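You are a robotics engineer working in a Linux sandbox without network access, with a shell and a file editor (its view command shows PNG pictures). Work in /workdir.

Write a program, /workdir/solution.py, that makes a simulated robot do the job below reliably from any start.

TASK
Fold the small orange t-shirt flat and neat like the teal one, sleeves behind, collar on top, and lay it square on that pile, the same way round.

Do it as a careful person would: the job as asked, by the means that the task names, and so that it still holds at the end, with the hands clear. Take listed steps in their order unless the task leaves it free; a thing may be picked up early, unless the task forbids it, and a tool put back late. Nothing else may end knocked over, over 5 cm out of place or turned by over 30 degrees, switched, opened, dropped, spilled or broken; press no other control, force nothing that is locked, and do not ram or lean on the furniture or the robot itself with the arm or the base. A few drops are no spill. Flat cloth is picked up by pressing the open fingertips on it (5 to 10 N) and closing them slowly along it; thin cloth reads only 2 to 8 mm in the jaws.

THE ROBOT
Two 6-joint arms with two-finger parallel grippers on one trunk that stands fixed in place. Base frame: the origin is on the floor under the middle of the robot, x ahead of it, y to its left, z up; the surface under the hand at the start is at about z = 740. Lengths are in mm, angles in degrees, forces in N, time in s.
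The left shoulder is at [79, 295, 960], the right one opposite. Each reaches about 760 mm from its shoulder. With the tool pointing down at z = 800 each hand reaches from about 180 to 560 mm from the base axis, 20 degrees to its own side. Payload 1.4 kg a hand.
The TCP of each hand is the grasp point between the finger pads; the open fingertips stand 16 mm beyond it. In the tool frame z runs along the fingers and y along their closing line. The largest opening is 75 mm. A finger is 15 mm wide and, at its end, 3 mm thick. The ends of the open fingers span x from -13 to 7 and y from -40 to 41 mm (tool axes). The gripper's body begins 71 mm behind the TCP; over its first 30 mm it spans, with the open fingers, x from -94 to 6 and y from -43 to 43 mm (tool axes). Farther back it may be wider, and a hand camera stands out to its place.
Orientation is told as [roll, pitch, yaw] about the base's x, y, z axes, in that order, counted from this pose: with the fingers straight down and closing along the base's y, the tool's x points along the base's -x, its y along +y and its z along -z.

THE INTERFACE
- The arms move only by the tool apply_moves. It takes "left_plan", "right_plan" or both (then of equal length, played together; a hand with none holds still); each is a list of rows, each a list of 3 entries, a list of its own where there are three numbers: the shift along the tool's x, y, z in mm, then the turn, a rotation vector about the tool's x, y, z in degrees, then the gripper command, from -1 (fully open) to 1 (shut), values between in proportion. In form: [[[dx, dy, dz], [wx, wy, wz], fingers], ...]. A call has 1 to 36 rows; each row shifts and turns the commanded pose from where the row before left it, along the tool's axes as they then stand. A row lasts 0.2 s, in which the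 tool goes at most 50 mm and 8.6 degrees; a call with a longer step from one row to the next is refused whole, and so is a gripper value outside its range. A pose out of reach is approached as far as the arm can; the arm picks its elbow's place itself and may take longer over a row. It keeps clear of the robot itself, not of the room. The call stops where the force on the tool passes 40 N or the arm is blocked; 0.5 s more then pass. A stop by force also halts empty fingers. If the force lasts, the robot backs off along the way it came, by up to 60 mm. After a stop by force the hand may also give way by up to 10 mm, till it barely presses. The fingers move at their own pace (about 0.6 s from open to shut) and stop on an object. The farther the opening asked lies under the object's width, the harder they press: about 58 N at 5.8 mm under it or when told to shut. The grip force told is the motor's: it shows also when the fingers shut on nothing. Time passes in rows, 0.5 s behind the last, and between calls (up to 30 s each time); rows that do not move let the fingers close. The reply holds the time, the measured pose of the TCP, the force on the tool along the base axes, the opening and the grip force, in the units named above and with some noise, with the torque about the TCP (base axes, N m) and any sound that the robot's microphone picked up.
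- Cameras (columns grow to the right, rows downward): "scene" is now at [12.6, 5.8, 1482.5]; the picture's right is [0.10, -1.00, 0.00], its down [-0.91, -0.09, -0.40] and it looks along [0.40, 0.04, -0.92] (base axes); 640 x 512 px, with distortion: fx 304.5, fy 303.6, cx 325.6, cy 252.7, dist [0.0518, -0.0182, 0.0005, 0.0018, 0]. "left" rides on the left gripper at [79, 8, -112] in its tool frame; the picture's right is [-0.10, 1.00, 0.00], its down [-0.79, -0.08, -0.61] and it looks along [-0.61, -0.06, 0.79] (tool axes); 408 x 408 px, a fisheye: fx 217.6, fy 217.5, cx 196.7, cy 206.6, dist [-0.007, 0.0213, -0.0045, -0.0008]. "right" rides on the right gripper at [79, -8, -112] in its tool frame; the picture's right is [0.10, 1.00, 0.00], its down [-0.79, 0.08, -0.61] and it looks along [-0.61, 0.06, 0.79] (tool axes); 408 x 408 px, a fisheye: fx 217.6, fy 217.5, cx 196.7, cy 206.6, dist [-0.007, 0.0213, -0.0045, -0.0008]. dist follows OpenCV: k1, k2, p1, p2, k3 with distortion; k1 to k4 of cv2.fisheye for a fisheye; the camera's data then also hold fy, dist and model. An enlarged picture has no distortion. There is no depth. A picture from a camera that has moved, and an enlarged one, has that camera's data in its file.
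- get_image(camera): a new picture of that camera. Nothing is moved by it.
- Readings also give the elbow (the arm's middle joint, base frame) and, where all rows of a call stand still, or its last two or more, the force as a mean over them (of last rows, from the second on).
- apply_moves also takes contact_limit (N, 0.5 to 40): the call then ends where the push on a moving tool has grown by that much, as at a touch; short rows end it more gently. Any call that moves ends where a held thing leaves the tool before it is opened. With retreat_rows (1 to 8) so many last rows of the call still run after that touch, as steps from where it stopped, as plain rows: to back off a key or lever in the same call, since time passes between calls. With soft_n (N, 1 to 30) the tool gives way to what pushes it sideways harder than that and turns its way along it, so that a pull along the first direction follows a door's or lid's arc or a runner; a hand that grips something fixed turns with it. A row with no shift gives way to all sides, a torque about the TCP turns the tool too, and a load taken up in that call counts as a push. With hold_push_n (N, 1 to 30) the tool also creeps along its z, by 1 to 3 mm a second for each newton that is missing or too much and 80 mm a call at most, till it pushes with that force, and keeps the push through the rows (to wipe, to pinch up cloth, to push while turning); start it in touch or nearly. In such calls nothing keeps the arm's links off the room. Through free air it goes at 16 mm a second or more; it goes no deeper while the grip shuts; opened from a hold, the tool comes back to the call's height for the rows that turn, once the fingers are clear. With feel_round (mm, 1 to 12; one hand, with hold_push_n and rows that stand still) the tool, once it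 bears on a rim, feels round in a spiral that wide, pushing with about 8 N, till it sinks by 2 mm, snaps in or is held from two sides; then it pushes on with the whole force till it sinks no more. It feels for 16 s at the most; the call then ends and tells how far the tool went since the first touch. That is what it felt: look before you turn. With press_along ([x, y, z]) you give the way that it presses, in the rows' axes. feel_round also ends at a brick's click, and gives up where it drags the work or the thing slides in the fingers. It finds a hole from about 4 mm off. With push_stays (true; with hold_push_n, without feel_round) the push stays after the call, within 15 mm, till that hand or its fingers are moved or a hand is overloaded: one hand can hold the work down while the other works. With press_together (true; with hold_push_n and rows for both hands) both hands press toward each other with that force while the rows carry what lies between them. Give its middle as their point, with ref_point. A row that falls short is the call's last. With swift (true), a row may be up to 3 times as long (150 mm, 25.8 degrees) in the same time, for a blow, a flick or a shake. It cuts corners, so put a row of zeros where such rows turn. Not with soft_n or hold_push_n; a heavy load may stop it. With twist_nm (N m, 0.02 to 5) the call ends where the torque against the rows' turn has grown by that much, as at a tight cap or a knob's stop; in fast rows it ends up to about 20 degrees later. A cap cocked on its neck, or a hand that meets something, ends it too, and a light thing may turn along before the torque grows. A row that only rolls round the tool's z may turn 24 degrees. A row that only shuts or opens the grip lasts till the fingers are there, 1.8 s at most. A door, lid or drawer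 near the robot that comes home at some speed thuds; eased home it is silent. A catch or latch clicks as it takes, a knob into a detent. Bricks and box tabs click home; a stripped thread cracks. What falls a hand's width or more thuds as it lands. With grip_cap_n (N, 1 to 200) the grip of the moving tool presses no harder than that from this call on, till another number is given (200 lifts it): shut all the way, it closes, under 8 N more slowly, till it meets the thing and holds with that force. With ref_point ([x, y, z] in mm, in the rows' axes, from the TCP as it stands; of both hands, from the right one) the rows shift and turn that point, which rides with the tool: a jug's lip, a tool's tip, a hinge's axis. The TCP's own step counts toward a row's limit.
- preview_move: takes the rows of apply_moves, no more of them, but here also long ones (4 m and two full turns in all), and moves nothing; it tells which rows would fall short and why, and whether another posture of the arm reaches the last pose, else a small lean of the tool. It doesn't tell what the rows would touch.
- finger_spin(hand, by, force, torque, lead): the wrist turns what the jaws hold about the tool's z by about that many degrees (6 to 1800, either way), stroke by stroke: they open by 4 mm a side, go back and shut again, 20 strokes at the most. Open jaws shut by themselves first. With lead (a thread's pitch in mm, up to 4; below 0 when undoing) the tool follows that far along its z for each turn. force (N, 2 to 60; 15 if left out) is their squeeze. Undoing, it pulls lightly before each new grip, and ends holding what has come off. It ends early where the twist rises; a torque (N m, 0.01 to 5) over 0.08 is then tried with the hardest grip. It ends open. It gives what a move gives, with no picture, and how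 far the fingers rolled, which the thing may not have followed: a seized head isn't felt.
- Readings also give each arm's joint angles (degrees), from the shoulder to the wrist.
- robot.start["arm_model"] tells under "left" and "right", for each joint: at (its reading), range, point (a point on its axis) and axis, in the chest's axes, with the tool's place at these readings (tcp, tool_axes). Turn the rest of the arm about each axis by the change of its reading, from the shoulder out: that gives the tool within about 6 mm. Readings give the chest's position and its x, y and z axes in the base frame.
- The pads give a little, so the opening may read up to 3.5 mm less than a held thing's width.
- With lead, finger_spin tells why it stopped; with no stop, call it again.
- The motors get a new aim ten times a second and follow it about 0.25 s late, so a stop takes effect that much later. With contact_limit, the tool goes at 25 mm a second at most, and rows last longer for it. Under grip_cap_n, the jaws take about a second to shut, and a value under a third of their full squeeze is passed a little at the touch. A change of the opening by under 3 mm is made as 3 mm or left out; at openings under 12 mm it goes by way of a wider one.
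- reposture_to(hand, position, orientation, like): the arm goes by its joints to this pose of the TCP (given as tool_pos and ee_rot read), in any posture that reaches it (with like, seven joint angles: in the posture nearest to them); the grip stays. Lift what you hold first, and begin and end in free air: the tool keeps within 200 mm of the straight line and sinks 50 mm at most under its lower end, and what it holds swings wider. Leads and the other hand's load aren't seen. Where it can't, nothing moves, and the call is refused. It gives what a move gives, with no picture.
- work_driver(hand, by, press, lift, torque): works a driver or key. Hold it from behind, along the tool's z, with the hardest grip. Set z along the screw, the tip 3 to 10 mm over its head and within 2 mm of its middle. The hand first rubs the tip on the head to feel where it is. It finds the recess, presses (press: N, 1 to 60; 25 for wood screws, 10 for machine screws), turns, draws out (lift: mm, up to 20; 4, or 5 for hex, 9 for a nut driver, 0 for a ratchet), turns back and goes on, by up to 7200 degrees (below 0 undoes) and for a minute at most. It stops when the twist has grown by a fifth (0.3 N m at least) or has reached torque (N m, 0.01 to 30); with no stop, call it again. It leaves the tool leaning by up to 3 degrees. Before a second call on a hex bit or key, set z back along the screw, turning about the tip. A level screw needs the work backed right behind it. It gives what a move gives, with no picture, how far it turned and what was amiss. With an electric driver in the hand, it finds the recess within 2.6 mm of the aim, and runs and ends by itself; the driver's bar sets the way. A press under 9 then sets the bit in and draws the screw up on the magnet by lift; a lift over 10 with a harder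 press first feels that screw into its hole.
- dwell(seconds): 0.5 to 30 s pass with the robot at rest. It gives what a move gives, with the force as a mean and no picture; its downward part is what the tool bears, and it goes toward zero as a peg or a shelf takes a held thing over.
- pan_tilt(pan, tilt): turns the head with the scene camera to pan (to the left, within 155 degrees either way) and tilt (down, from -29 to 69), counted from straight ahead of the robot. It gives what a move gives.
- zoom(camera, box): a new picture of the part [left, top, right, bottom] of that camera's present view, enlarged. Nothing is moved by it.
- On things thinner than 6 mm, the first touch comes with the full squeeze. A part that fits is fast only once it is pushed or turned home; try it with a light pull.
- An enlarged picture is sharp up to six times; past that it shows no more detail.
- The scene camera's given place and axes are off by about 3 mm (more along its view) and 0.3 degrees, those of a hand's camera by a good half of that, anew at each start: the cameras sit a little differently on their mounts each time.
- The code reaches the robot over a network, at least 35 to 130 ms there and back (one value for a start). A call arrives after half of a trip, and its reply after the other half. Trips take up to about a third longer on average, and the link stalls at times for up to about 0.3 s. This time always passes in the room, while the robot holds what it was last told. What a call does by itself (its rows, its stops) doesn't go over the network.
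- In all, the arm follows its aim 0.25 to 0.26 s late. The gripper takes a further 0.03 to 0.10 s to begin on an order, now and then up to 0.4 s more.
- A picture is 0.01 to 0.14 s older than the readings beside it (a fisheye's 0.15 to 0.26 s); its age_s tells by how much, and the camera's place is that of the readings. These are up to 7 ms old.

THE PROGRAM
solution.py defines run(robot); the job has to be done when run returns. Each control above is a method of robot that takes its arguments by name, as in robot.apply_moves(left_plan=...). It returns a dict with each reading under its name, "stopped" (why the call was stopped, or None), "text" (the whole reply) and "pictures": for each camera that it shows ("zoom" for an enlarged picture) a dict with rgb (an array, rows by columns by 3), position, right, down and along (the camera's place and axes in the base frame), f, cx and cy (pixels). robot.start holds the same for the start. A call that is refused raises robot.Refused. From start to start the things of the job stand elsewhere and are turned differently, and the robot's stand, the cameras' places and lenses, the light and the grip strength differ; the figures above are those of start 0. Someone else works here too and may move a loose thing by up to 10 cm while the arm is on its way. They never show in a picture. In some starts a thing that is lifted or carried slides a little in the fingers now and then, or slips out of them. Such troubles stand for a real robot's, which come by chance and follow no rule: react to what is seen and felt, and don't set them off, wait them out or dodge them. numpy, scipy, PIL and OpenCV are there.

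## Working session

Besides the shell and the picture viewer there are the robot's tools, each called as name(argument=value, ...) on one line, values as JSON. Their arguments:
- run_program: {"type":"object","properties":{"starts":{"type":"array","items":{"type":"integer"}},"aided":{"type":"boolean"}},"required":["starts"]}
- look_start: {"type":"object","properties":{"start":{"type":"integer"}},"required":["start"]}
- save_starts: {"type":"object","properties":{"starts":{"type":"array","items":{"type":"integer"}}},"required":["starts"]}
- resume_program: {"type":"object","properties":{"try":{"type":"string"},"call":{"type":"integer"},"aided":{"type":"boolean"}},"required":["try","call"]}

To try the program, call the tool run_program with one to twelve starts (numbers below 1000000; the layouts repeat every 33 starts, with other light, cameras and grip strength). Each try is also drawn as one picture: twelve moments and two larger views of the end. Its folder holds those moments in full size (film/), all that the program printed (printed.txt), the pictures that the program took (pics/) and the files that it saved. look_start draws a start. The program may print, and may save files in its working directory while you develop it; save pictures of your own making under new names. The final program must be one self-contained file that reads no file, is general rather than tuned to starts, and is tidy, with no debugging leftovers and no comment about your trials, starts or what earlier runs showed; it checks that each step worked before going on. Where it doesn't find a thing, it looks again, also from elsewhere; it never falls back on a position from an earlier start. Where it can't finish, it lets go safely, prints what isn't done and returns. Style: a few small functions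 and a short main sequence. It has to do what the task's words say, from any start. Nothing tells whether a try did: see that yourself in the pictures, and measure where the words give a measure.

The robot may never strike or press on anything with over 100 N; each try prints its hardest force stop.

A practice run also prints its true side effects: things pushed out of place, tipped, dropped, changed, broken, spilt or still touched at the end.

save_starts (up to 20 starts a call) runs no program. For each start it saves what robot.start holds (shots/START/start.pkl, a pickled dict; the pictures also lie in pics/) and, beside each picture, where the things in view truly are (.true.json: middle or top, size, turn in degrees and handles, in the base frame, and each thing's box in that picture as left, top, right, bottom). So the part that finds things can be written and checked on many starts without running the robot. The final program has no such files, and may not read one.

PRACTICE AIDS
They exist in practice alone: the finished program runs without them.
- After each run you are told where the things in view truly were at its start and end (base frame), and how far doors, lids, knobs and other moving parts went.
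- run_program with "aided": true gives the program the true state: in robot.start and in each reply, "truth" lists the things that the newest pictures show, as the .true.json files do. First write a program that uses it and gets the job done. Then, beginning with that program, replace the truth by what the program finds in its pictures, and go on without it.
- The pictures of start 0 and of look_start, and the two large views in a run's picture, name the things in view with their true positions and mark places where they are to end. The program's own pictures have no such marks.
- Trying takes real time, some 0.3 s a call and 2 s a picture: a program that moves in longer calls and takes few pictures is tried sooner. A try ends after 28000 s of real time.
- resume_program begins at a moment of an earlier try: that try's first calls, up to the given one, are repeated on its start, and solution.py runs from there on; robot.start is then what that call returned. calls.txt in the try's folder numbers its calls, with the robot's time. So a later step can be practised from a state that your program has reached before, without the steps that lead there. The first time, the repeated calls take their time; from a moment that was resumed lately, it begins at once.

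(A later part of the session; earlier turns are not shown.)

View /workdir/dev/a.png

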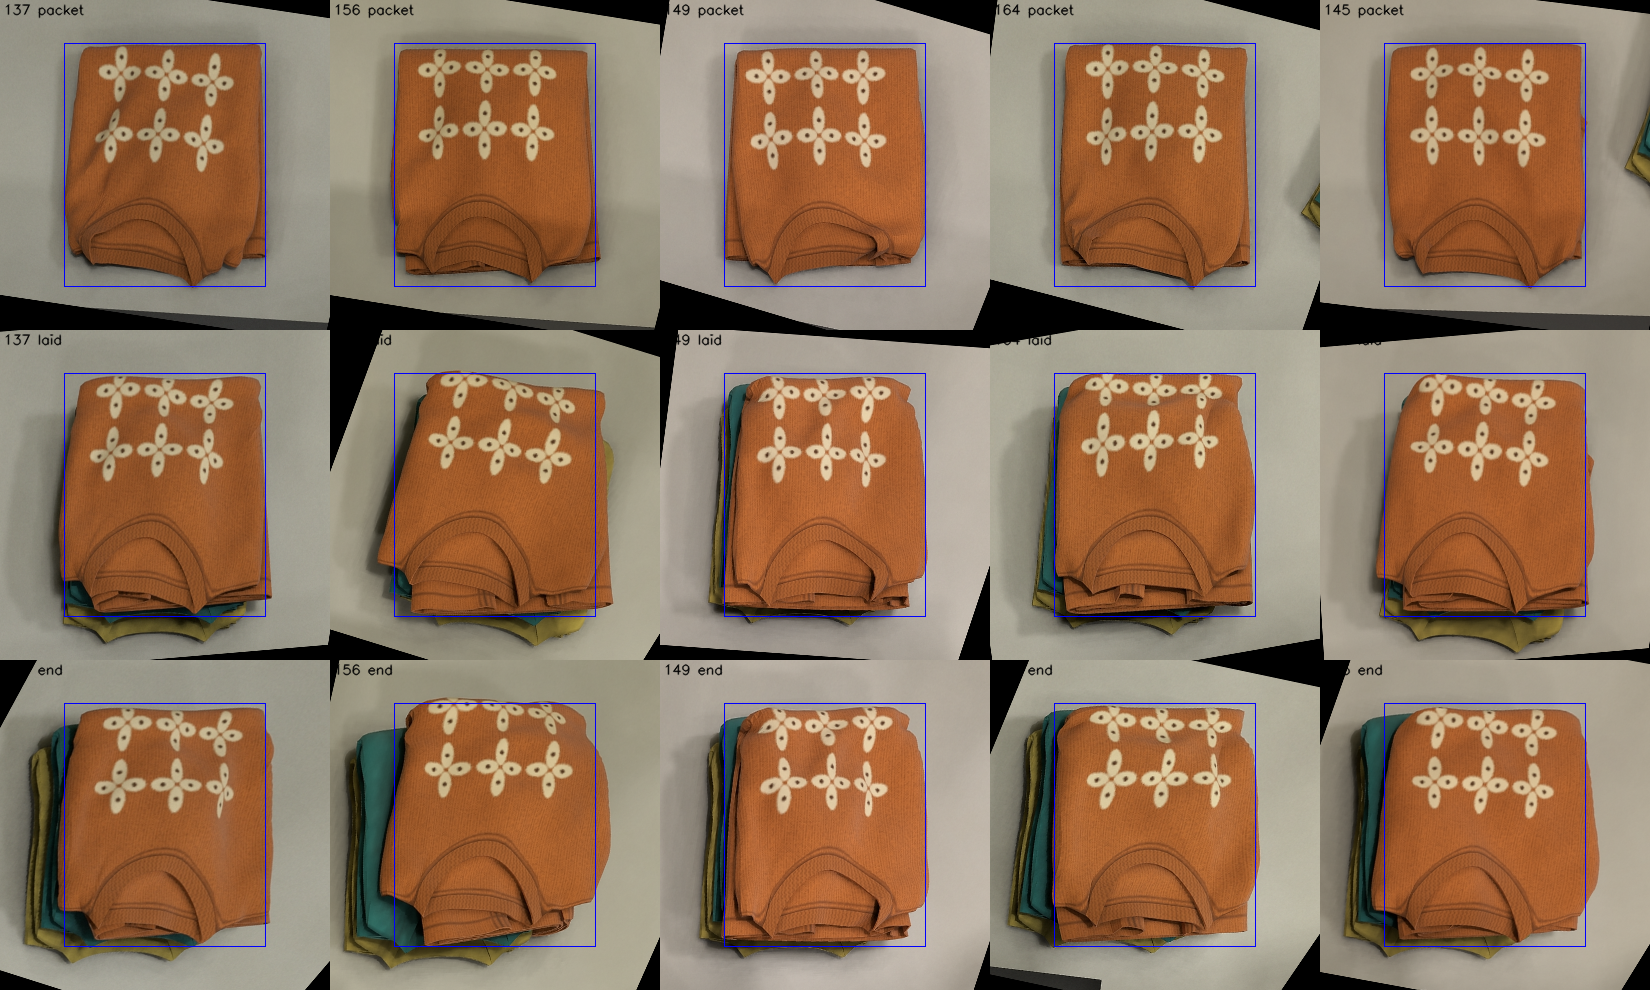

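View /workdir/dev/b.png

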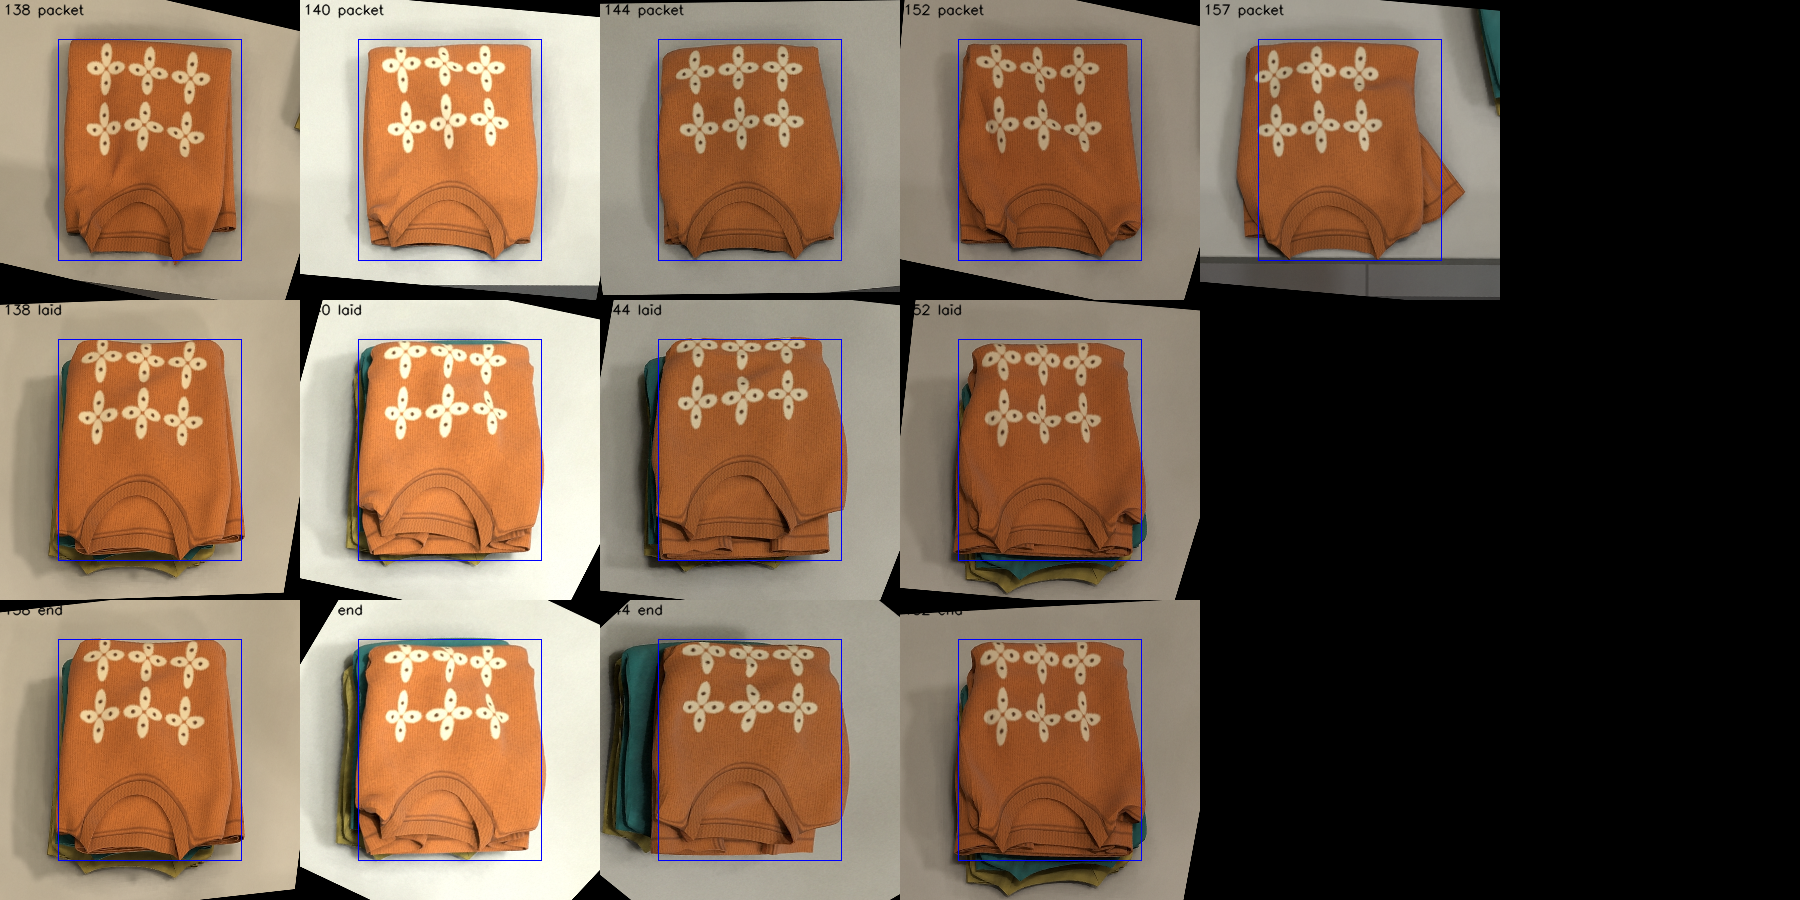

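```bash
cd /workdir/dev; cat pin.py; cat pin2.py; cat util.py; sed -n 1,40p ../runs/051_start138/log.txt | cut -c1-200
```

```text
# usage: pin.py runs : side pinches (last press, and widths after the lift)
import sys,glob,re
for run in sys.argv[1].split(','):
  for d in sorted(glob.glob(f'/workdir/runs/{run}_start*'),key=lambda d:int(d.split('start')[-1])):
    last={}; fr=''; n=0
    for l in open(d+'/log.txt'):
        if l.startswith('frame'): fr=' '.join(l.split()[1:5])
        if l.startswith('pressed'):
            m=re.match(r"pressed (\{.*\}) t=",l); last.update(eval(m.group(1))); P=l.split('|')[1:]
        if l.startswith('lifted'):
            w=re.findall(r'w([\d.]+)',l)
            x=int(re.findall(r'\d+',P[0])[0]); xr=int(re.findall(r'\d+',P[1])[0])
            if abs(x-xr)>45 and x>(480 if sys.argv[2]=='2' else 0) and x<(700 if sys.argv[2]=='2' else 330):
                print(run,d.split('start')[-1].rjust(3),'w',w,re.sub(' +',' ',P[0].split('w')[0]),last.get('left'),'|',re.sub(' +',' ',P[1].split('w')[0]),last.get('right'))
import sys,glob,re,collections
T=collections.defaultdict(list)
for d in sorted(glob.glob(f'/workdir/runs/{sys.argv[1]}_start*')):
    L=open(d+'/log.txt').read().split('\n'); v=eval(L[0]); base=v.get('roll',{}).get('left',3)
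    side=1; att=0
    for l in L:
        if l.startswith('shut'): sh=re.findall(r'w([\d.]+)',l)
        if l.startswith('lifted') and side<3:
            w=re.findall(r'w([\d.]+)',l); r=(0,5,-5,5)[att]
            T['L',side,base+r].append(sh[0]+'>'+w[0]); T['R',side,r].append(w[1]); att+=1
        if l.startswith('over'): side+=1; att=0
for k in sorted(T): print(k,' '.join(T[k]))
import sys,json,glob,os; sys.path.insert(0,'/workdir/dev')
import numpy as np, cv2
def load(path):
    path=path[:-4] if path.endswith('.png') else path
    p=json.load(open(path+'.json'))
    p={k:(np.array(v) if isinstance(v,list) else v) for k,v in p.items()}
    p['rgb']=cv2.imread(path+'.png')[:,:,::-1].copy()
    return p
{'collar': {'skew': (50, 50)}}
frame [728. 153.] 177.7 gap 0.9 v+ [165. 166.] v- [-165. -165.] ext [  -1. -259.] [450. 259.]
slide t=16/38 | l [390 264 739] e[ 3  0 12] F[-1  2  8] w0.0 | r [585  66 744] e[ 4  4 18] F[-2 -2  3] w0.0
slid t=20/73 | l [598 238 745] e[ 4  5 18] F[-5  2  4] w0.0 | r [400  37 743] e[23 13 18] F[4 1 6] w0.0
frame [ 499. -101.] 91.8 gap 2.7 v+ [166. 164.] v- [-163. -163.] ext [   1. -258.] [448. 256.]
pressed {'left': [1.0, -7.0], 'right': [0.0, -10.0]} t=36/109 | l [265 222 743] e[ 3 -1 12] F[-2 -1 13] w32.7 | r [360 -93 742] e[ 2  4 16] F[-2  0  8] w32.9
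pressed {'left': [-3.0, -1.0], 'right': [-2.0, -2.0]} t=39/131 | l [266 216 743] e[ 4  0 12] F[-2  0 14] w32.7 | r [ 360 -103  742] e[ 2  4 15] F[-1 -1  7] w32.9
shut t=45/178 | l [273 216 742] e[10  0 11] F[ 1 -1 11] w0.0 | r [ 362 -104  742] e[ 4  3 14] F[-2  0  7] w3.5
lifted [-1.6 -9.1] t=46/186 | l [262 219 757] e[-1  3 -1] F[ 1 -1 -1] w0.0 | r [ 354 -110  751] e[-4 -3 -7] F[0 0 0] w3.5
frame [ 483. -118.] 91.3 gap 2.8 v+ [165. 164.] v- [-163. -162.] ext [   1. -256.] [449. 244.]
pressed {'left': [3.0, 1.0], 'right': [-1.0, -3.0]} t=62/220 | l [264 201 743] e[ 3 -1 12] F[-2 -1 12] w32.7 | r [ 345 -107  742] e[ 2  4 15] F[-2  0  9] w33.2
shut t=68/268 | l [269 201 742] e[ 8 -1 10] F[0 0 9] w0.0 | r [ 350 -107  742] e[ 7  4 15] F[0 1 9] w3.8
lifted [-1.3 -9.2] t=69/276 | l [258 205 756] e[-3  3 -2] F[ 0 -1 -1] w0.0 | r [ 341 -111  753] e[-2 -1 -5] F[ 1  0 -1] w3.5
frame [ 470. -123.] 90.8 gap 2.8 v+ [164. 164.] v- [-163. -162.] ext [   2. -256.] [448. 246.]
slide t=85/305 | l [469 263 741] e[ 3  2 14] F[2 0 4] w0.0 | r [469 -15 744] e[ 1  3 16] F[0 0 4] w0.0
slid t=87/317 | l [496 278 741] e[-4 -4 14] F[-4  0  3] w0.0 | r [492  -6 743] e[-5  6 15] F[-5 -2  6] w0.0
frame [ 487. -113.] 89.7 gap 4.1 v+ [163. 162.] v- [-158. -159.] ext [   2. -253.] [450. 245.]
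pressed {'left': [2.0, 2.0], 'right': [1.0, -3.0]} t=102/348 | l [275 214 743] e[ 1 -1 12] F[-2 -1 15] w32.9 | r [352 -98 743] e[ 2  4 16] F[-3 -1  8] w32.9
shut t=105/368 | l [280 214 742] e[ 6  0 12] F[-1 -1 13] w3.8 | r [354 -98 742] e[ 4  4 15] F[-2 -1  7] w3.8
lifted [-0.9 -9.1] t=106/375 | l [272 217 757] e[-2  2 -1] F[ 1  0 -1] w3.8 | r [ 347 -104  751] e[-2 -2 -7] F[ 0  1 -1] w3.5
over t=109/415 | l [501 213 759] e[-3  1  5] F[-3  1  1] w3.8 | r [417 -97 758] e[0 1 4] F[-2 -1  1] w3.5
frame [ 470. -114.] 89.2 gap 3.0 v+ [81. 84.] v- [-166. -161.] ext [  -1. -255.] [446.  84.]
slide t=126/467 | l [448 226 743] e[ 3 -1 13] F[-2  0  5] w0.0 | r [444 -41 745] e[ 3  2 15] F[-3 -1  3] w0.0
  !! off left [271. 235. 729.] [36. -8. 13.] ["left joints allow a turn about the tool's z of: [130.0, -120.0]", "right joints allow a turn about the tool's z of: [110.0, -130.0]"]
slid t=129/484 | l [307 227 743] e[36 -8 13] F[ 4  0 13] w0.0 | r [303 -35 745] e[23 15 14] F[3 2 8] w0.0
frame [ 328. -112.] 91.2 gap 2.4 v+ [84. 82.] v- [-166. -162.] ext [  -1. -255.] [448.  84.]
pressed {'left': [3.0, 1.0], 'right': [4.0, -2.0]} t=145/519 | l [545 221 742] e[ 2  1 20] F[-2  0  7] w33.2 | r [469 -94 743] e[ 3  2 19] F[-2 -1  6] w32.9
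pressed {'right': [-2.0, -3.0]} t=150/549 | l [545 221 742] e[ 3  0 20] F[-2  0  6] w32.9 | r [473 -94 743] e[ 3  4 19] F[-2  0  7] w33.2
pressed {'right': [0.0, -1.0]} t=154/576 | l [545 221 742] e[ 3  0 20] F[-1  1  6] w32.9 | r [472 -98 742] e[ 4  3 19] F[-2  0  7] w32.9
shut t=157/603 | l [548 219 742] e[ 6 -1 20] F[-1  0  5] w2.7 | r [472 -98 742] e[ 4  3 19] F[0 0 5] w3.8
lifted [-0.  -9.6] t=158/613 | l [533 220 747] e[ -9   0 -11] F[ 0  0 -2] w2.7 | r [ 464 -102  748] e[ -4  -2 -10] F[ 3  2 -2] w3.8
over t=161/647 | l [301 214 763] e[ 4 -2  5] F[0 0 0] w2.7 | r [ 406 -101  754] e[ 2 -2  0] F[1 1 1] w3.8
frame [ 338. -116.] 90.9 gap 3.5 v+ [87. 82.] v- [-86. -82.] ext [  2. -86.] [445.  87.]
slide t=177/686 | l [335 265 743] e[ 3  1 10] F[-1  2  6] w0.0 | r [340 -63 742] e[ 3  3 11] F[0 0 4] w0.0
slid t=182/719 | l [610  -3 758] e[16  1 24] F[ 5 -2  5] w0.0 | r [274  12 744] e[14  3 13] F[ 2 -2  8] w0.0
frame [228.   9.] 0.1 gap 3.9 v+ [84. 80.] v- [-83. -80.] ext [  2. -85.] [445.  84.]
pressed {'left': [-8.0, 2.0], 'right': [-9.0, -3.0]} t=199/771 | l [651  69 754] e[ 9  0 24] F[0 0 2] w32.9 | r [652 -56 745] e[10  3 24] F[-5 -2  4] w32.9
pressed {'left': [-0.0, 1.0], 'right': [1.0, -0.0]} t=203/797 | l [643  71 754] e[ 9  0 24] F[-1  0  3] w32.9 | r [642 -59 745] e[ 9  4 23] F[-5 -2  3] w32.9
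blind t=203/797 | l [643  71 754] e[ 9  0 24] F[-1  0  3] w32.9 | r [642 -59 745] e[ 9  4 23] F[-5 -2  3] w32.9
shut t=206/829 | l [645  67 754] e[10 -4 24] F[-1  0  3] w3.5 | r [644 -56 745] e[11  6 23] F[-2  0  3] w2.7
```

View /workdir/runs/051_start142/film.png

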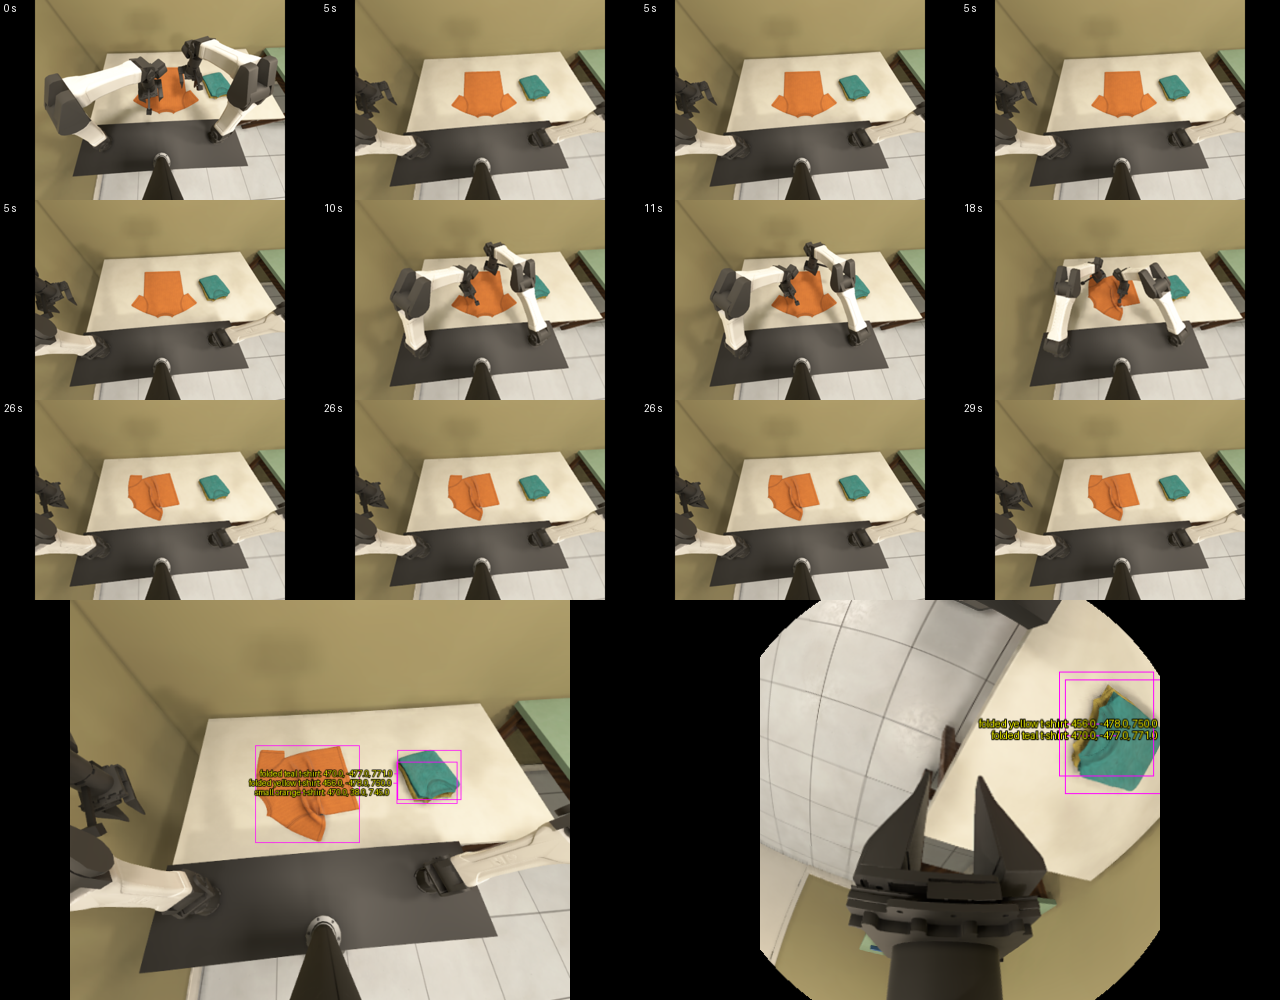

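```bash
cd /workdir/dev; cat ../runs/051_start142/log.txt | cut -c1-220; ls ../runs/051_start142/pics ../runs/051_start142/film; for r in 043 046 047 051; do for d in ../runs/${r}_start*; do echo -n "$(basename $d) "; grep -m2 -E "^slid" $d/log.txt | sed -E 's/ +/ /g; s/t=[0-9\/]+//' | tr '\n' ' ' | sed 's/w0.0//g'; grep -E "^frame" $d/log.txt | sed -n 2p | grep -oE "gap [0-9.]+" || echo; done; done | cut -c1-230
```

```text
{'collar': {'skew': (50, 50)}}
frame [703. -65.] 177.6 gap 1.0 v+ [166. 166.] v- [-166. -166.] ext [  -3. -258.] [451. 258.]
slide t=15/36 | l [363  43 741] e[ 2 -3 13] F[-1  2  4] w0.0 | r [ 558 -153  742] e[ 3  3 16] F[-4 -1  4] w0.0
slid t=19/72 | l [596 172 734] e[ 4 -4  6] F[ 2 -1  3] w0.0 | r [401 -29 743] e[18  4 17] F[ 3 -1  8] w0.0
frame [ 594. -188.] 115.5 gap 17.1 v+ [ 26. 256.] v- [-107. -171.] ext [  12. -263.] [450. 249.]
Not done: the shirt does not lie as it should for the next fold
../runs/051_start142/film:
00_0s.png
01_5s.png
02_5s.png
03_5s.png
04_5s.png
05_10s.png
06_11s.png
07_18s.png
08_26s.png
09_26s.png
10_26s.png
11_29s.png

../runs/051_start142/pics:
000_left.json
000_left.png
000_right.json
000_right.png
000_scene.json
000_scene.png
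005_scene.json
005_scene.png
006_zoom.json
006_zoom.png
007_scene.json
007_scene.png
008_zoom.json
008_zoom.png
011_scene.json
011_scene.png
023_scene.json
023_scene.png
024_zoom.json
024_zoom.png
043_start33 slide  | l [345 177 741] e[ 2 0 10] F[-1 1 6]  | r [530 -31 749] e[ 3 3 16] F[0 0 5]  slid  | l [594 179 743] e[ 8 2 11] F[ 3 -1 4]  | r [402 -36 744] e[12 4 12] F[3 0 5]  gap 2.1
043_start35 slide  | l [314 175 742] e[ 3 -1 11] F[-1 1 8]  | r [520 -9 745] e[ 2 3 17] F[0 0 4]  slid  | l [604 167 744] e[ 5 2 13] F[ 3 -1 5]  | r [394 -21 742] e[19 7 14] F[4 0 5]  gap 3.5
043_start38 slide  | l [317 63 742] e[ 3 -3 12] F[-1 0 6]  | r [ 496 -148 741] e[ 1 1 15] F[-2 0 4]  slid  | l [590 178 744] e[ 4 -5 14] F[ 2 -2 7]  | r [410 -38 743] e[19 1 17] F[4 0 7]  gap 3.0
043_start39 slide  | l [389 267 740] e[ 2 -1 12] F[-1 0 6]  | r [587 69 744] e[ 6 3 18] F[-3 -2 3]  slid  | l [596 243 745] e[ 3 8 18] F[-2 1 4]  | r [398 42 743] e[23 14 18] F[5 2 6]  gap 2.5
043_start44 slide  | l [311 72 741] e[ 2 -2 11] F[0 1 6]  | r [ 526 -103 745] e[ 2 2 14] F[-4 -2 4]  slid  | l [608 161 744] e[ 4 -1 14] F[0 0 5]  | r [390 -17 743] e[15 6 13] F[3 0 6]  gap 2.4
043_start47 slide  | l [354 93 741] e[ 2 -2 13] F[0 1 5]  | r [ 526 -123 743] e[ 3 4 15] F[0 0 5]  slid  | l [586 182 744] e[-2 -3 16] F[-4 1 4]  | r [412 -41 744] e[14 1 16] F[4 1 9]  gap 1.8
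043_start49 slide  | l [337 197 743] e[ 2 -1 11] F[-2 0 9]  | r [533 0 742] e[ 4 4 17] F[-2 -1 4]  slid  | l [596 220 743] e[ 1 4 11] F[-4 0 2]  | r [397 19 743] e[21 9 18] F[3 1 6]  gap 1.9
043_start51 slide  | l [329 227 741] e[ 3 0 11] F[0 1 8]  | r [540 47 744] e[ 3 5 17] F[-2 -1 4]  slid  | l [607 210 743] e[ 7 8 13] F[4 0 4]  | r [390 23 743] e[20 12 16] F[4 2 5]  gap 3.5
043_start54 slide  | l [286 171 741] e[ 3 -2 10] F[-2 2 10]  | r [502 1 743] e[ 2 4 16] F[0 0 5]  slid  | l [610 184 746] e[ 6 6 15] F[ 4 -1 5]  | r [389 6 743] e[21 8 16] F[5 1 6]  gap 2.8
043_start57 slide  | l [371 56 741] e[ 3 -1 13] F[-1 1 5]  | r [ 582 -126 747] e[ 4 2 17] F[ 1 -1 4]  slid  | l [606 165 745] e[ 6 0 17] F[ 3 -2 6]  | r [393 -22 743] e[18 5 13] F[3 0 5]  gap 3.4
043_start58 slide  | l [415 49 740] e[ 3 -3 14] F[0 1 5]  | r [ 601 -157 748] e[ 5 1 17] F[1 1 5]  slid  | l [594 173 742] e[ 7 -13 17] F[ 1 -3 6]  | r [405 -36 744] e[15 3 13] F[3 1 6]  gap 1.6
043_start65 slide  | l [320 40 742] e[ 3 -4 13] F[0 1 6]  | r [ 511 -156 741] e[ 3 3 15] F[0 2 4]  slid  | l [597 173 750] e[ 2 -5 21] F[-1 0 4]  | r [401 -32 744] e[15 -1 18] F[3 0 8]  gap 3.6
046_start66 slide  | l [337 175 741] e[ 2 -1 11] F[-2 1 7]  | r [522 -32 747] e[ 3 3 16] F[-2 -1 4]  slid  | l [592 178 743] e[ 3 1 13] F[-1 0 2]  | r [405 -35 744] e[17 5 12] F[4 0 7]  gap 3.9
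046_start68 slide  | l [315 171 742] e[ 4 -1 10] F[-1 1 7]  | r [521 -12 745] e[ 2 4 15] F[2 0 3]  slid  | l [601 168 744] e[ 0 3 12] F[-3 2 2]  | r [395 -23 743] e[18 7 12] F[3 0 5]  gap 3.1
046_start71 slide  | l [316 63 742] e[ 2 -3 12] F[-1 0 6]  | r [ 496 -148 741] e[ 3 1 14] F[-3 -1 4]  slid  | l [589 178 744] e[ 1 -4 14] F[ 2 -2 5]  | r [410 -38 743] e[18 2 17] F[ 4 -1 7]  gap 2.2
046_start72 slide  | l [390 260 739] e[ 1 1 12] F[-1 1 7]  | r [589 64 744] e[ 7 6 19] F[-3 -1 2]  slid  | l [597 237 746] e[ 5 7 18] F[1 0 6]  | r [401 32 743] e[25 14 18] F[4 1 6]  gap 2.0
046_start77 slide  | l [305 66 741] e[ 2 -2 11] F[-1 1 7]  | r [ 522 -108 744] e[ 3 3 14] F[1 0 5]  slid  | l [608 161 744] e[ 1 -1 14] F[-3 1 4]  | r [390 -19 743] e[15 4 13] F[2 0 6]  gap 2.5
046_start79 slide  | l [365 143 742] e[ 4 -1 12] F[-1 2 6]  | r [523 -84 744] e[ 3 2 15] F[1 2 7]  slid  | l [581 188 743] e[ 0 0 13] F[-6 3 4]  | r [418 -45 743] e[17 3 14] F[3 0 7]  gap 1.1
046_start80 slide  | l [347 93 741] e[ 3 -2 12] F[-1 0 6]  | r [ 517 -124 743] e[ 1 3 15] F[-1 0 4]  slid  | l [585 182 744] e[ 2 -5 16] F[-1 0 5]  | r [411 -41 744] e[15 1 16] F[4 0 7]  gap 2.8
046_start84 slide  | l [337 225 741] e[ 3 0 11] F[-1 2 8]  | r [549 44 745] e[ 5 5 18] F[0 0 2]  slid  | l [606 204 743] e[ 5 4 13] F[2 0 5]  | r [393 18 743] e[22 10 17] F[4 0 7]  gap 1.7
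046_start87 slide  | l [288 169 741] e[ 3 0 10] F[ 0 2 10]  | r [504 -4 743] e[ 2 3 16] F[0 0 3]  slid  | l [610 178 746] e[ 4 5 16] F[-1 1 2]  | r [388 2 743] e[19 9 16] F[4 1 6]  gap 2.6
046_start90 slide  | l [371 57 742] e[ 4 -2 11] F[-1 1 5]  | r [ 580 -126 746] e[ 4 3 16] F[-2 0 3]  slid  | l [603 166 745] e[ 2 1 15] F[-2 0 3]  | r [393 -22 743] e[17 4 12] F[4 1 6]  gap 3.5
046_start91 slide  | l [414 50 740] e[ 2 -2 14] F[1 0 6]  | r [ 597 -156 748] e[ 2 3 17] F[-3 -1 4]  slid  | l [592 173 742] e[ 4 -12 16] F[ 2 -2 5]  | r [406 -35 744] e[18 5 13] F[4 1 5]  gap 2.6
046_start98 slide  | l [325 43 741] e[ 2 -4 13] F[-1 1 6]  | r [ 516 -155 741] e[ 2 2 15] F[-4 0 4]  slid  | l [595 173 749] e[ 2 -5 20] F[ 2 -2 6]  | r [402 -32 744] e[16 0 18] F[ 3 -1 9]  gap 3.8
047_start103 slide  | l [336 131 743] e[ 4 -1 11] F[-1 2 6]  | r [546 -49 749] e[ 2 2 16] F[-2 -1 4]  slid  | l [608 204 748] e[ 2 6 17] F[-6 2 2]  | r [389 17 745] e[ 8 0 12] F[3 0 6]  gap 3.7
047_start104 slide  | l [321 59 742] e[ 1 -3 12] F[-1 1 6]  | r [ 504 -149 741] e[ 4 2 15] F[-1 0 4]  slid  | l [591 218 743] e[ 7 -5 14] F[ 2 -1 6]  | r [409 3 744] e[18 3 18] F[3 1 7]  gap 3.3
047_start105 slide  | l [389 269 740] e[ 2 1 12] F[-1 1 6]  | r [586 72 744] e[ 6 6 19] F[-3 -3 3]  slid  | l [599 247 745] e[ 7 9 18] F[0 1 5]  | r [400 41 744] e[22 12 18] F[5 2 6]  gap 2.7
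047_start110 slide  | l [315 68 741] e[ 2 -1 11] F[-1 1 6]  | r [ 532 -107 745] e[ 3 2 15] F[-1 0 3]  slid  | l [608 201 744] e[ 1 0 14] F[-4 1 3]  | r [390 21 744] e[13 4 13] F[2 1 5]  gap 2.6
047_start113 slide  | l [347 96 741] e[ 3 -3 13] F[0 0 8]  | r [ 520 -119 743] e[ 2 3 15] F[-2 -1 5]  slid  | l [588 222 744] e[ 0 -5 15] F[-6 0 3]  | r [409 0 745] e[11 -1 17] F[3 1 7]  gap 2.5
047_start114 slide  | l [399 213 741] e[ 4 0 12] F[-1 0 6]  | r [617 39 744] e[ 5 3 18] F[-2 -2 2]  slid  | l [611 200 746] e[ 6 7 16] F[5 0 4]  | r [388 25 743] e[23 12 17] F[3 2 5]  gap 5.1
047_start117 slide  | l [325 228 741] e[ 3 0 11] F[0 1 9]  | r [536 48 744] e[ 4 5 18] F[-2 -1 2]  slid  | l [604 213 743] e[ 2 5 13] F[0 1 2]  | r [390 27 743] e[19 10 16] F[4 2 6]  gap 4.1
047_start120 slide  | l [287 166 741] e[ 2 -2 11] F[-1 2 11]  | r [505 -3 744] e[ 3 5 16] F[-1 0 3]  slid  | l [611 200 746] e[ 3 5 15] F[-5 1 3]  | r [389 24 743] e[19 7 16] F[3 1 6]  gap 2.4
047_start122 slide  | l [315 151 741] e[ 2 -3 11] F[-1 2 8]  | r [510 -45 743] e[ 3 3 16] F[-1 0 5]  slid  | l [599 214 744] e[ 2 3 14] F[-4 2 4]  | r [403 12 743] e[20 9 16] F[4 0 6]  gap 4.2
047_start124 slide  | l [410 52 740] e[ 1 -3 14] F[-2 1 6]  | r [ 595 -153 748] e[ 3 3 17] F[-2 -1 4]  slid  | l [593 214 742] e[ 6 -13 17] F[ 3 -3 5]  | r [406 5 745] e[14 4 13] F[4 2 5]  gap 2.8
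047_start131 slide  | l [321 35 742] e[ 3 -4 12] F[0 1 7]  | r [ 512 -163 741] e[ 3 3 15] F[-1 -1 5]  slid  | l [595 213 748] e[ 1 -4 19] F[ 3 -2 7]  | r [402 6 745] e[13 -1 19] F[3 0 8]  gap 4.3
047_start99 slide  | l [343 178 741] e[ 3 0 11] F[-1 0 7]  | r [528 -31 748] e[ 4 2 16] F[-3 -3 4]  slid  | l [591 219 743] e[ 2 0 12] F[ 2 -1 3]  | r [404 5 745] e[13 3 12] F[ 2 -1 5]  gap 2.3
051_start137 slide  | l [325 59 742] e[ 3 -3 13] F[-1 2 7]  | r [ 506 -150 741] e[ 3 2 15] F[-2 -1 5]  slid  | l [591 177 744] e[ 6 -7 15] F[ 3 -2 6]  | r [409 -36 743] e[20 2 17] F[3 0 8]  gap 2.8
051_start138 slide  | l [390 264 739] e[ 3 0 12] F[-1 2 8]  | r [585 66 744] e[ 4 4 18] F[-2 -2 3]  slid  | l [598 238 745] e[ 4 5 18] F[-5 2 4]  | r [400 37 743] e[23 13 18] F[4 1 6]  gap 2.7
051_start140 slide  | l [401 138 741] e[ 4 -1 13] F[-1 0 6]  | r [586 -67 746] e[ 4 4 17] F[-3 -2 4]  slid  | l [592 179 744] e[ 5 1 16] F[2 0 4]  | r [404 -33 743] e[17 6 14] F[4 0 5]  gap 2.9
051_start142 slide  | l [363 43 741] e[ 2 -3 13] F[-1 2 4]  | r [ 558 -153 742] e[ 3 3 16] F[-4 -1 4]  slid  | l [596 172 734] e[ 4 -4 6] F[ 2 -1 3]  | r [401 -29 743] e[18 4 17] F[ 3 -1 8]  gap 17.1
051_start144 slide  | l [388 34 743] e[ 3 -4 14] F[0 0 5]  | r [ 593 -152 744] e[ 4 2 17] F[0 0 4]  slid  | l [602 168 744] e[ 5 -3 14] F[ 2 -1 5]  | r [397 -25 742] e[17 5 15] F[4 1 7]  gap 1.9
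051_start145 slide  | l [360 137 741] e[ 5 -1 12] F[0 1 6]  | r [518 -88 744] e[ 3 4 16] F[-2 -1 4]  slid  | l [579 187 743] e[ 0 0 14] F[-5 1 3]  | r [417 -44 743] e[17 4 15] F[ 4 -1 6]  gap 2.2
051_start147 slide  | l [410 221 741] e[ 5 -1 12] F[-2 1 7]  | r [629 49 744] e[ 6 4 19] F[-2 -1 2]  slid  | l [613 164 746] e[12 8 18] F[2 1 6]  | r [390 -13 742] e[28 16 17] F[4 1 7]  gap 1.9
051_start149 slide  | l [285 45 741] e[ 2 -2 12] F[-1 2 7]  | r [ 496 -137 742] e[ 4 3 14] F[1 1 5]  slid  | l [606 164 740] e[ 7 -4 11] F[ 2 -2 4]  | r [393 -26 745] e[12 -3 17] F[ 3 -1 8]  gap 2.4
051_start152 slide  | l [394 240 740] e[ 3 0 12] F[-1 0 6]  | r [564 21 751] e[ 5 4 18] F[-3 -2 3]  slid  | l [582 185 744] e[ 0 6 16] F[-5 1 4]  | r [412 -41 744] e[17 9 11] F[4 2 5]  gap 2.6
051_start156 slide  | l [369 53 741] e[ 2 -1 13] F[-1 2 6]  | r [ 579 -131 746] e[ 4 1 17] F[-2 -2 3]  slid  | l [606 166 745] e[ 8 -1 17] F[ 0 -1 6]  | r [393 -22 743] e[15 3 13] F[4 0 5]  gap 3.2
051_start157 slide  | l [404 53 740] e[ 3 -3 14] F[0 0 6]  | r [ 587 -152 747] e[ 3 4 17] F[1 1 4]  slid  | l [592 173 743] e[ 4 -12 16] F[ 2 -2 6]  | r [407 -35 744] e[16 5 13] F[4 0 4]  gap 2.8
051_start164 slide  | l [318 39 742] e[ 1 -3 13] F[0 2 6]  | r [ 510 -160 740] e[ 2 2 15] F[-4 -1 3]  slid  | l [594 173 749] e[-1 -4 20] F[-1 -1 5]  | r [402 -32 744] e[16 -2 18] F[ 2 -1 8]  gap 4.0
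```

```bash
cd /workdir/dev; head -60 ../runs/051_start138/calls.txt | cut -c1-160; ls ../runs/051_start138/pics | grep png | head -40 | tr '\n' ' '; cat ../runs/051_start138/pics/0*_left.json | tail -c 900; nproc; free -g
```

```text
1 1.4 s pan_tilt
2 2.2 s apply_moves
3 6.0 s apply_moves
4 6.1 s get_image
5 6.2 s zoom
6 6.3 s get_image
7 6.4 s zoom
8 12.0 s apply_moves
9 12.1 s get_image
10 13.2 s apply_moves
11 14.6 s apply_moves
12 15.4 s apply_moves
13 16.2 s apply_moves
14 19.4 s apply_moves
15 20.2 s apply_moves
16 21.2 s apply_moves
17 22.4 s apply_moves
18 27.0 s apply_moves
19 27.1 s get_image
20 27.2 s zoom
21 32.1 s apply_moves
22 32.2 s get_image
23 33.2 s apply_moves
24 34.0 s apply_moves
25 35.0 s apply_moves
26 35.8 s apply_moves
27 35.9 s get_image
28 36.0 s get_image
29 36.8 s apply_moves
30 37.6 s apply_moves
31 38.6 s apply_moves
32 39.4 s apply_moves
33 39.5 s get_image
34 39.6 s get_image
35 45.4 s apply_moves
36 46.2 s apply_moves
37 47.2 s apply_moves
38 48.4 s apply_moves
39 53.0 s apply_moves
40 53.0 s get_image
41 53.2 s zoom
42 58.1 s apply_moves
43 58.1 s get_image
44 59.2 s apply_moves
45 60.0 s apply_moves
46 61.0 s apply_moves
47 61.8 s apply_moves
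48 61.9 s get_image
49 62.0 s get_image
50 67.8 s apply_moves
51 68.6 s apply_moves
52 69.6 s apply_moves
53 70.8 s apply_moves
54 75.4 s apply_moves
55 75.5 s get_image
56 75.6 s zoom
57 80.5 s apply_moves
58 80.6 s get_image
59 81.6 s apply_moves
60 83.0 s apply_moves
000_left.png 000_right.png 000_scene.png 005_scene.png 006_zoom.png 007_scene.png 008_zoom.png 011_scene.png 023_scene.png 024_zoom.png 026_scene.png 031_left.png 032_right.png 038_left.png 039_right.png 047_scene.png 048_zoom.png 051_scene.png 056_left.png 057_right.png 065_scene.png 066_zoom.png 069_scene.png 081_scene.png 082_zoom.png 085_scene.png 090_left.png 091_right.png 101_scene.png 102_zoom.png 104_scene.png 115_scene.png 116_zoom.png 118_scene.png 124_left.png 125_right.png 132_right.png 138_right.png 148_scene.png 149_zoom.png  [-0.007, 0.0213, -0.0045, -0.0008], "model": "fisheye", "age_s": 0.227}{"position": [276.3, 294.8, 870.7], "right": [0.9973, -0.0645, -0.0355], "down": [-0.0294, -0.7913, 0.6108], "along": [-0.0675, -0.6081, -0.791], "f": 217.6, "cx": 196.7, "cy": 206.6, "fy": 217.5, "dist": [-0.007, 0.0213, -0.0045, -0.0008], "model": "fisheye", "age_s": 0.234}{"position": [280.9, 280.1, 870.2], "right": [0.9933, -0.0714, -0.0905], "down": [-0.0005, -0.7881, 0.6156], "along": [-0.1152, -0.6114, -0.7829], "f": 217.6, "cx": 196.7, "cy": 206.6, "fy": 217.5, "dist": [-0.007, 0.0213, -0.0045, -0.0008], "model": "fisheye", "age_s": 0.223}{"position": [281.8, 292.5, 870.6], "right": [0.9956, -0.0929, 0.0067], "down": [-0.0777, -0.7879, 0.6108], "along": [-0.0514, -0.6087, -0.7917], "f": 217.6, "cx": 196.7, "cy": 206.6, "fy": 217.5, "dist": [-0.007, 0.0213, -0.0045, -0.0008], "model": "fisheye", "age_s": 0.22}2
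               total        used        free      shared  buff/cache   available
Mem:               3           0           3           0           0           3
Swap:              0           0           0
```

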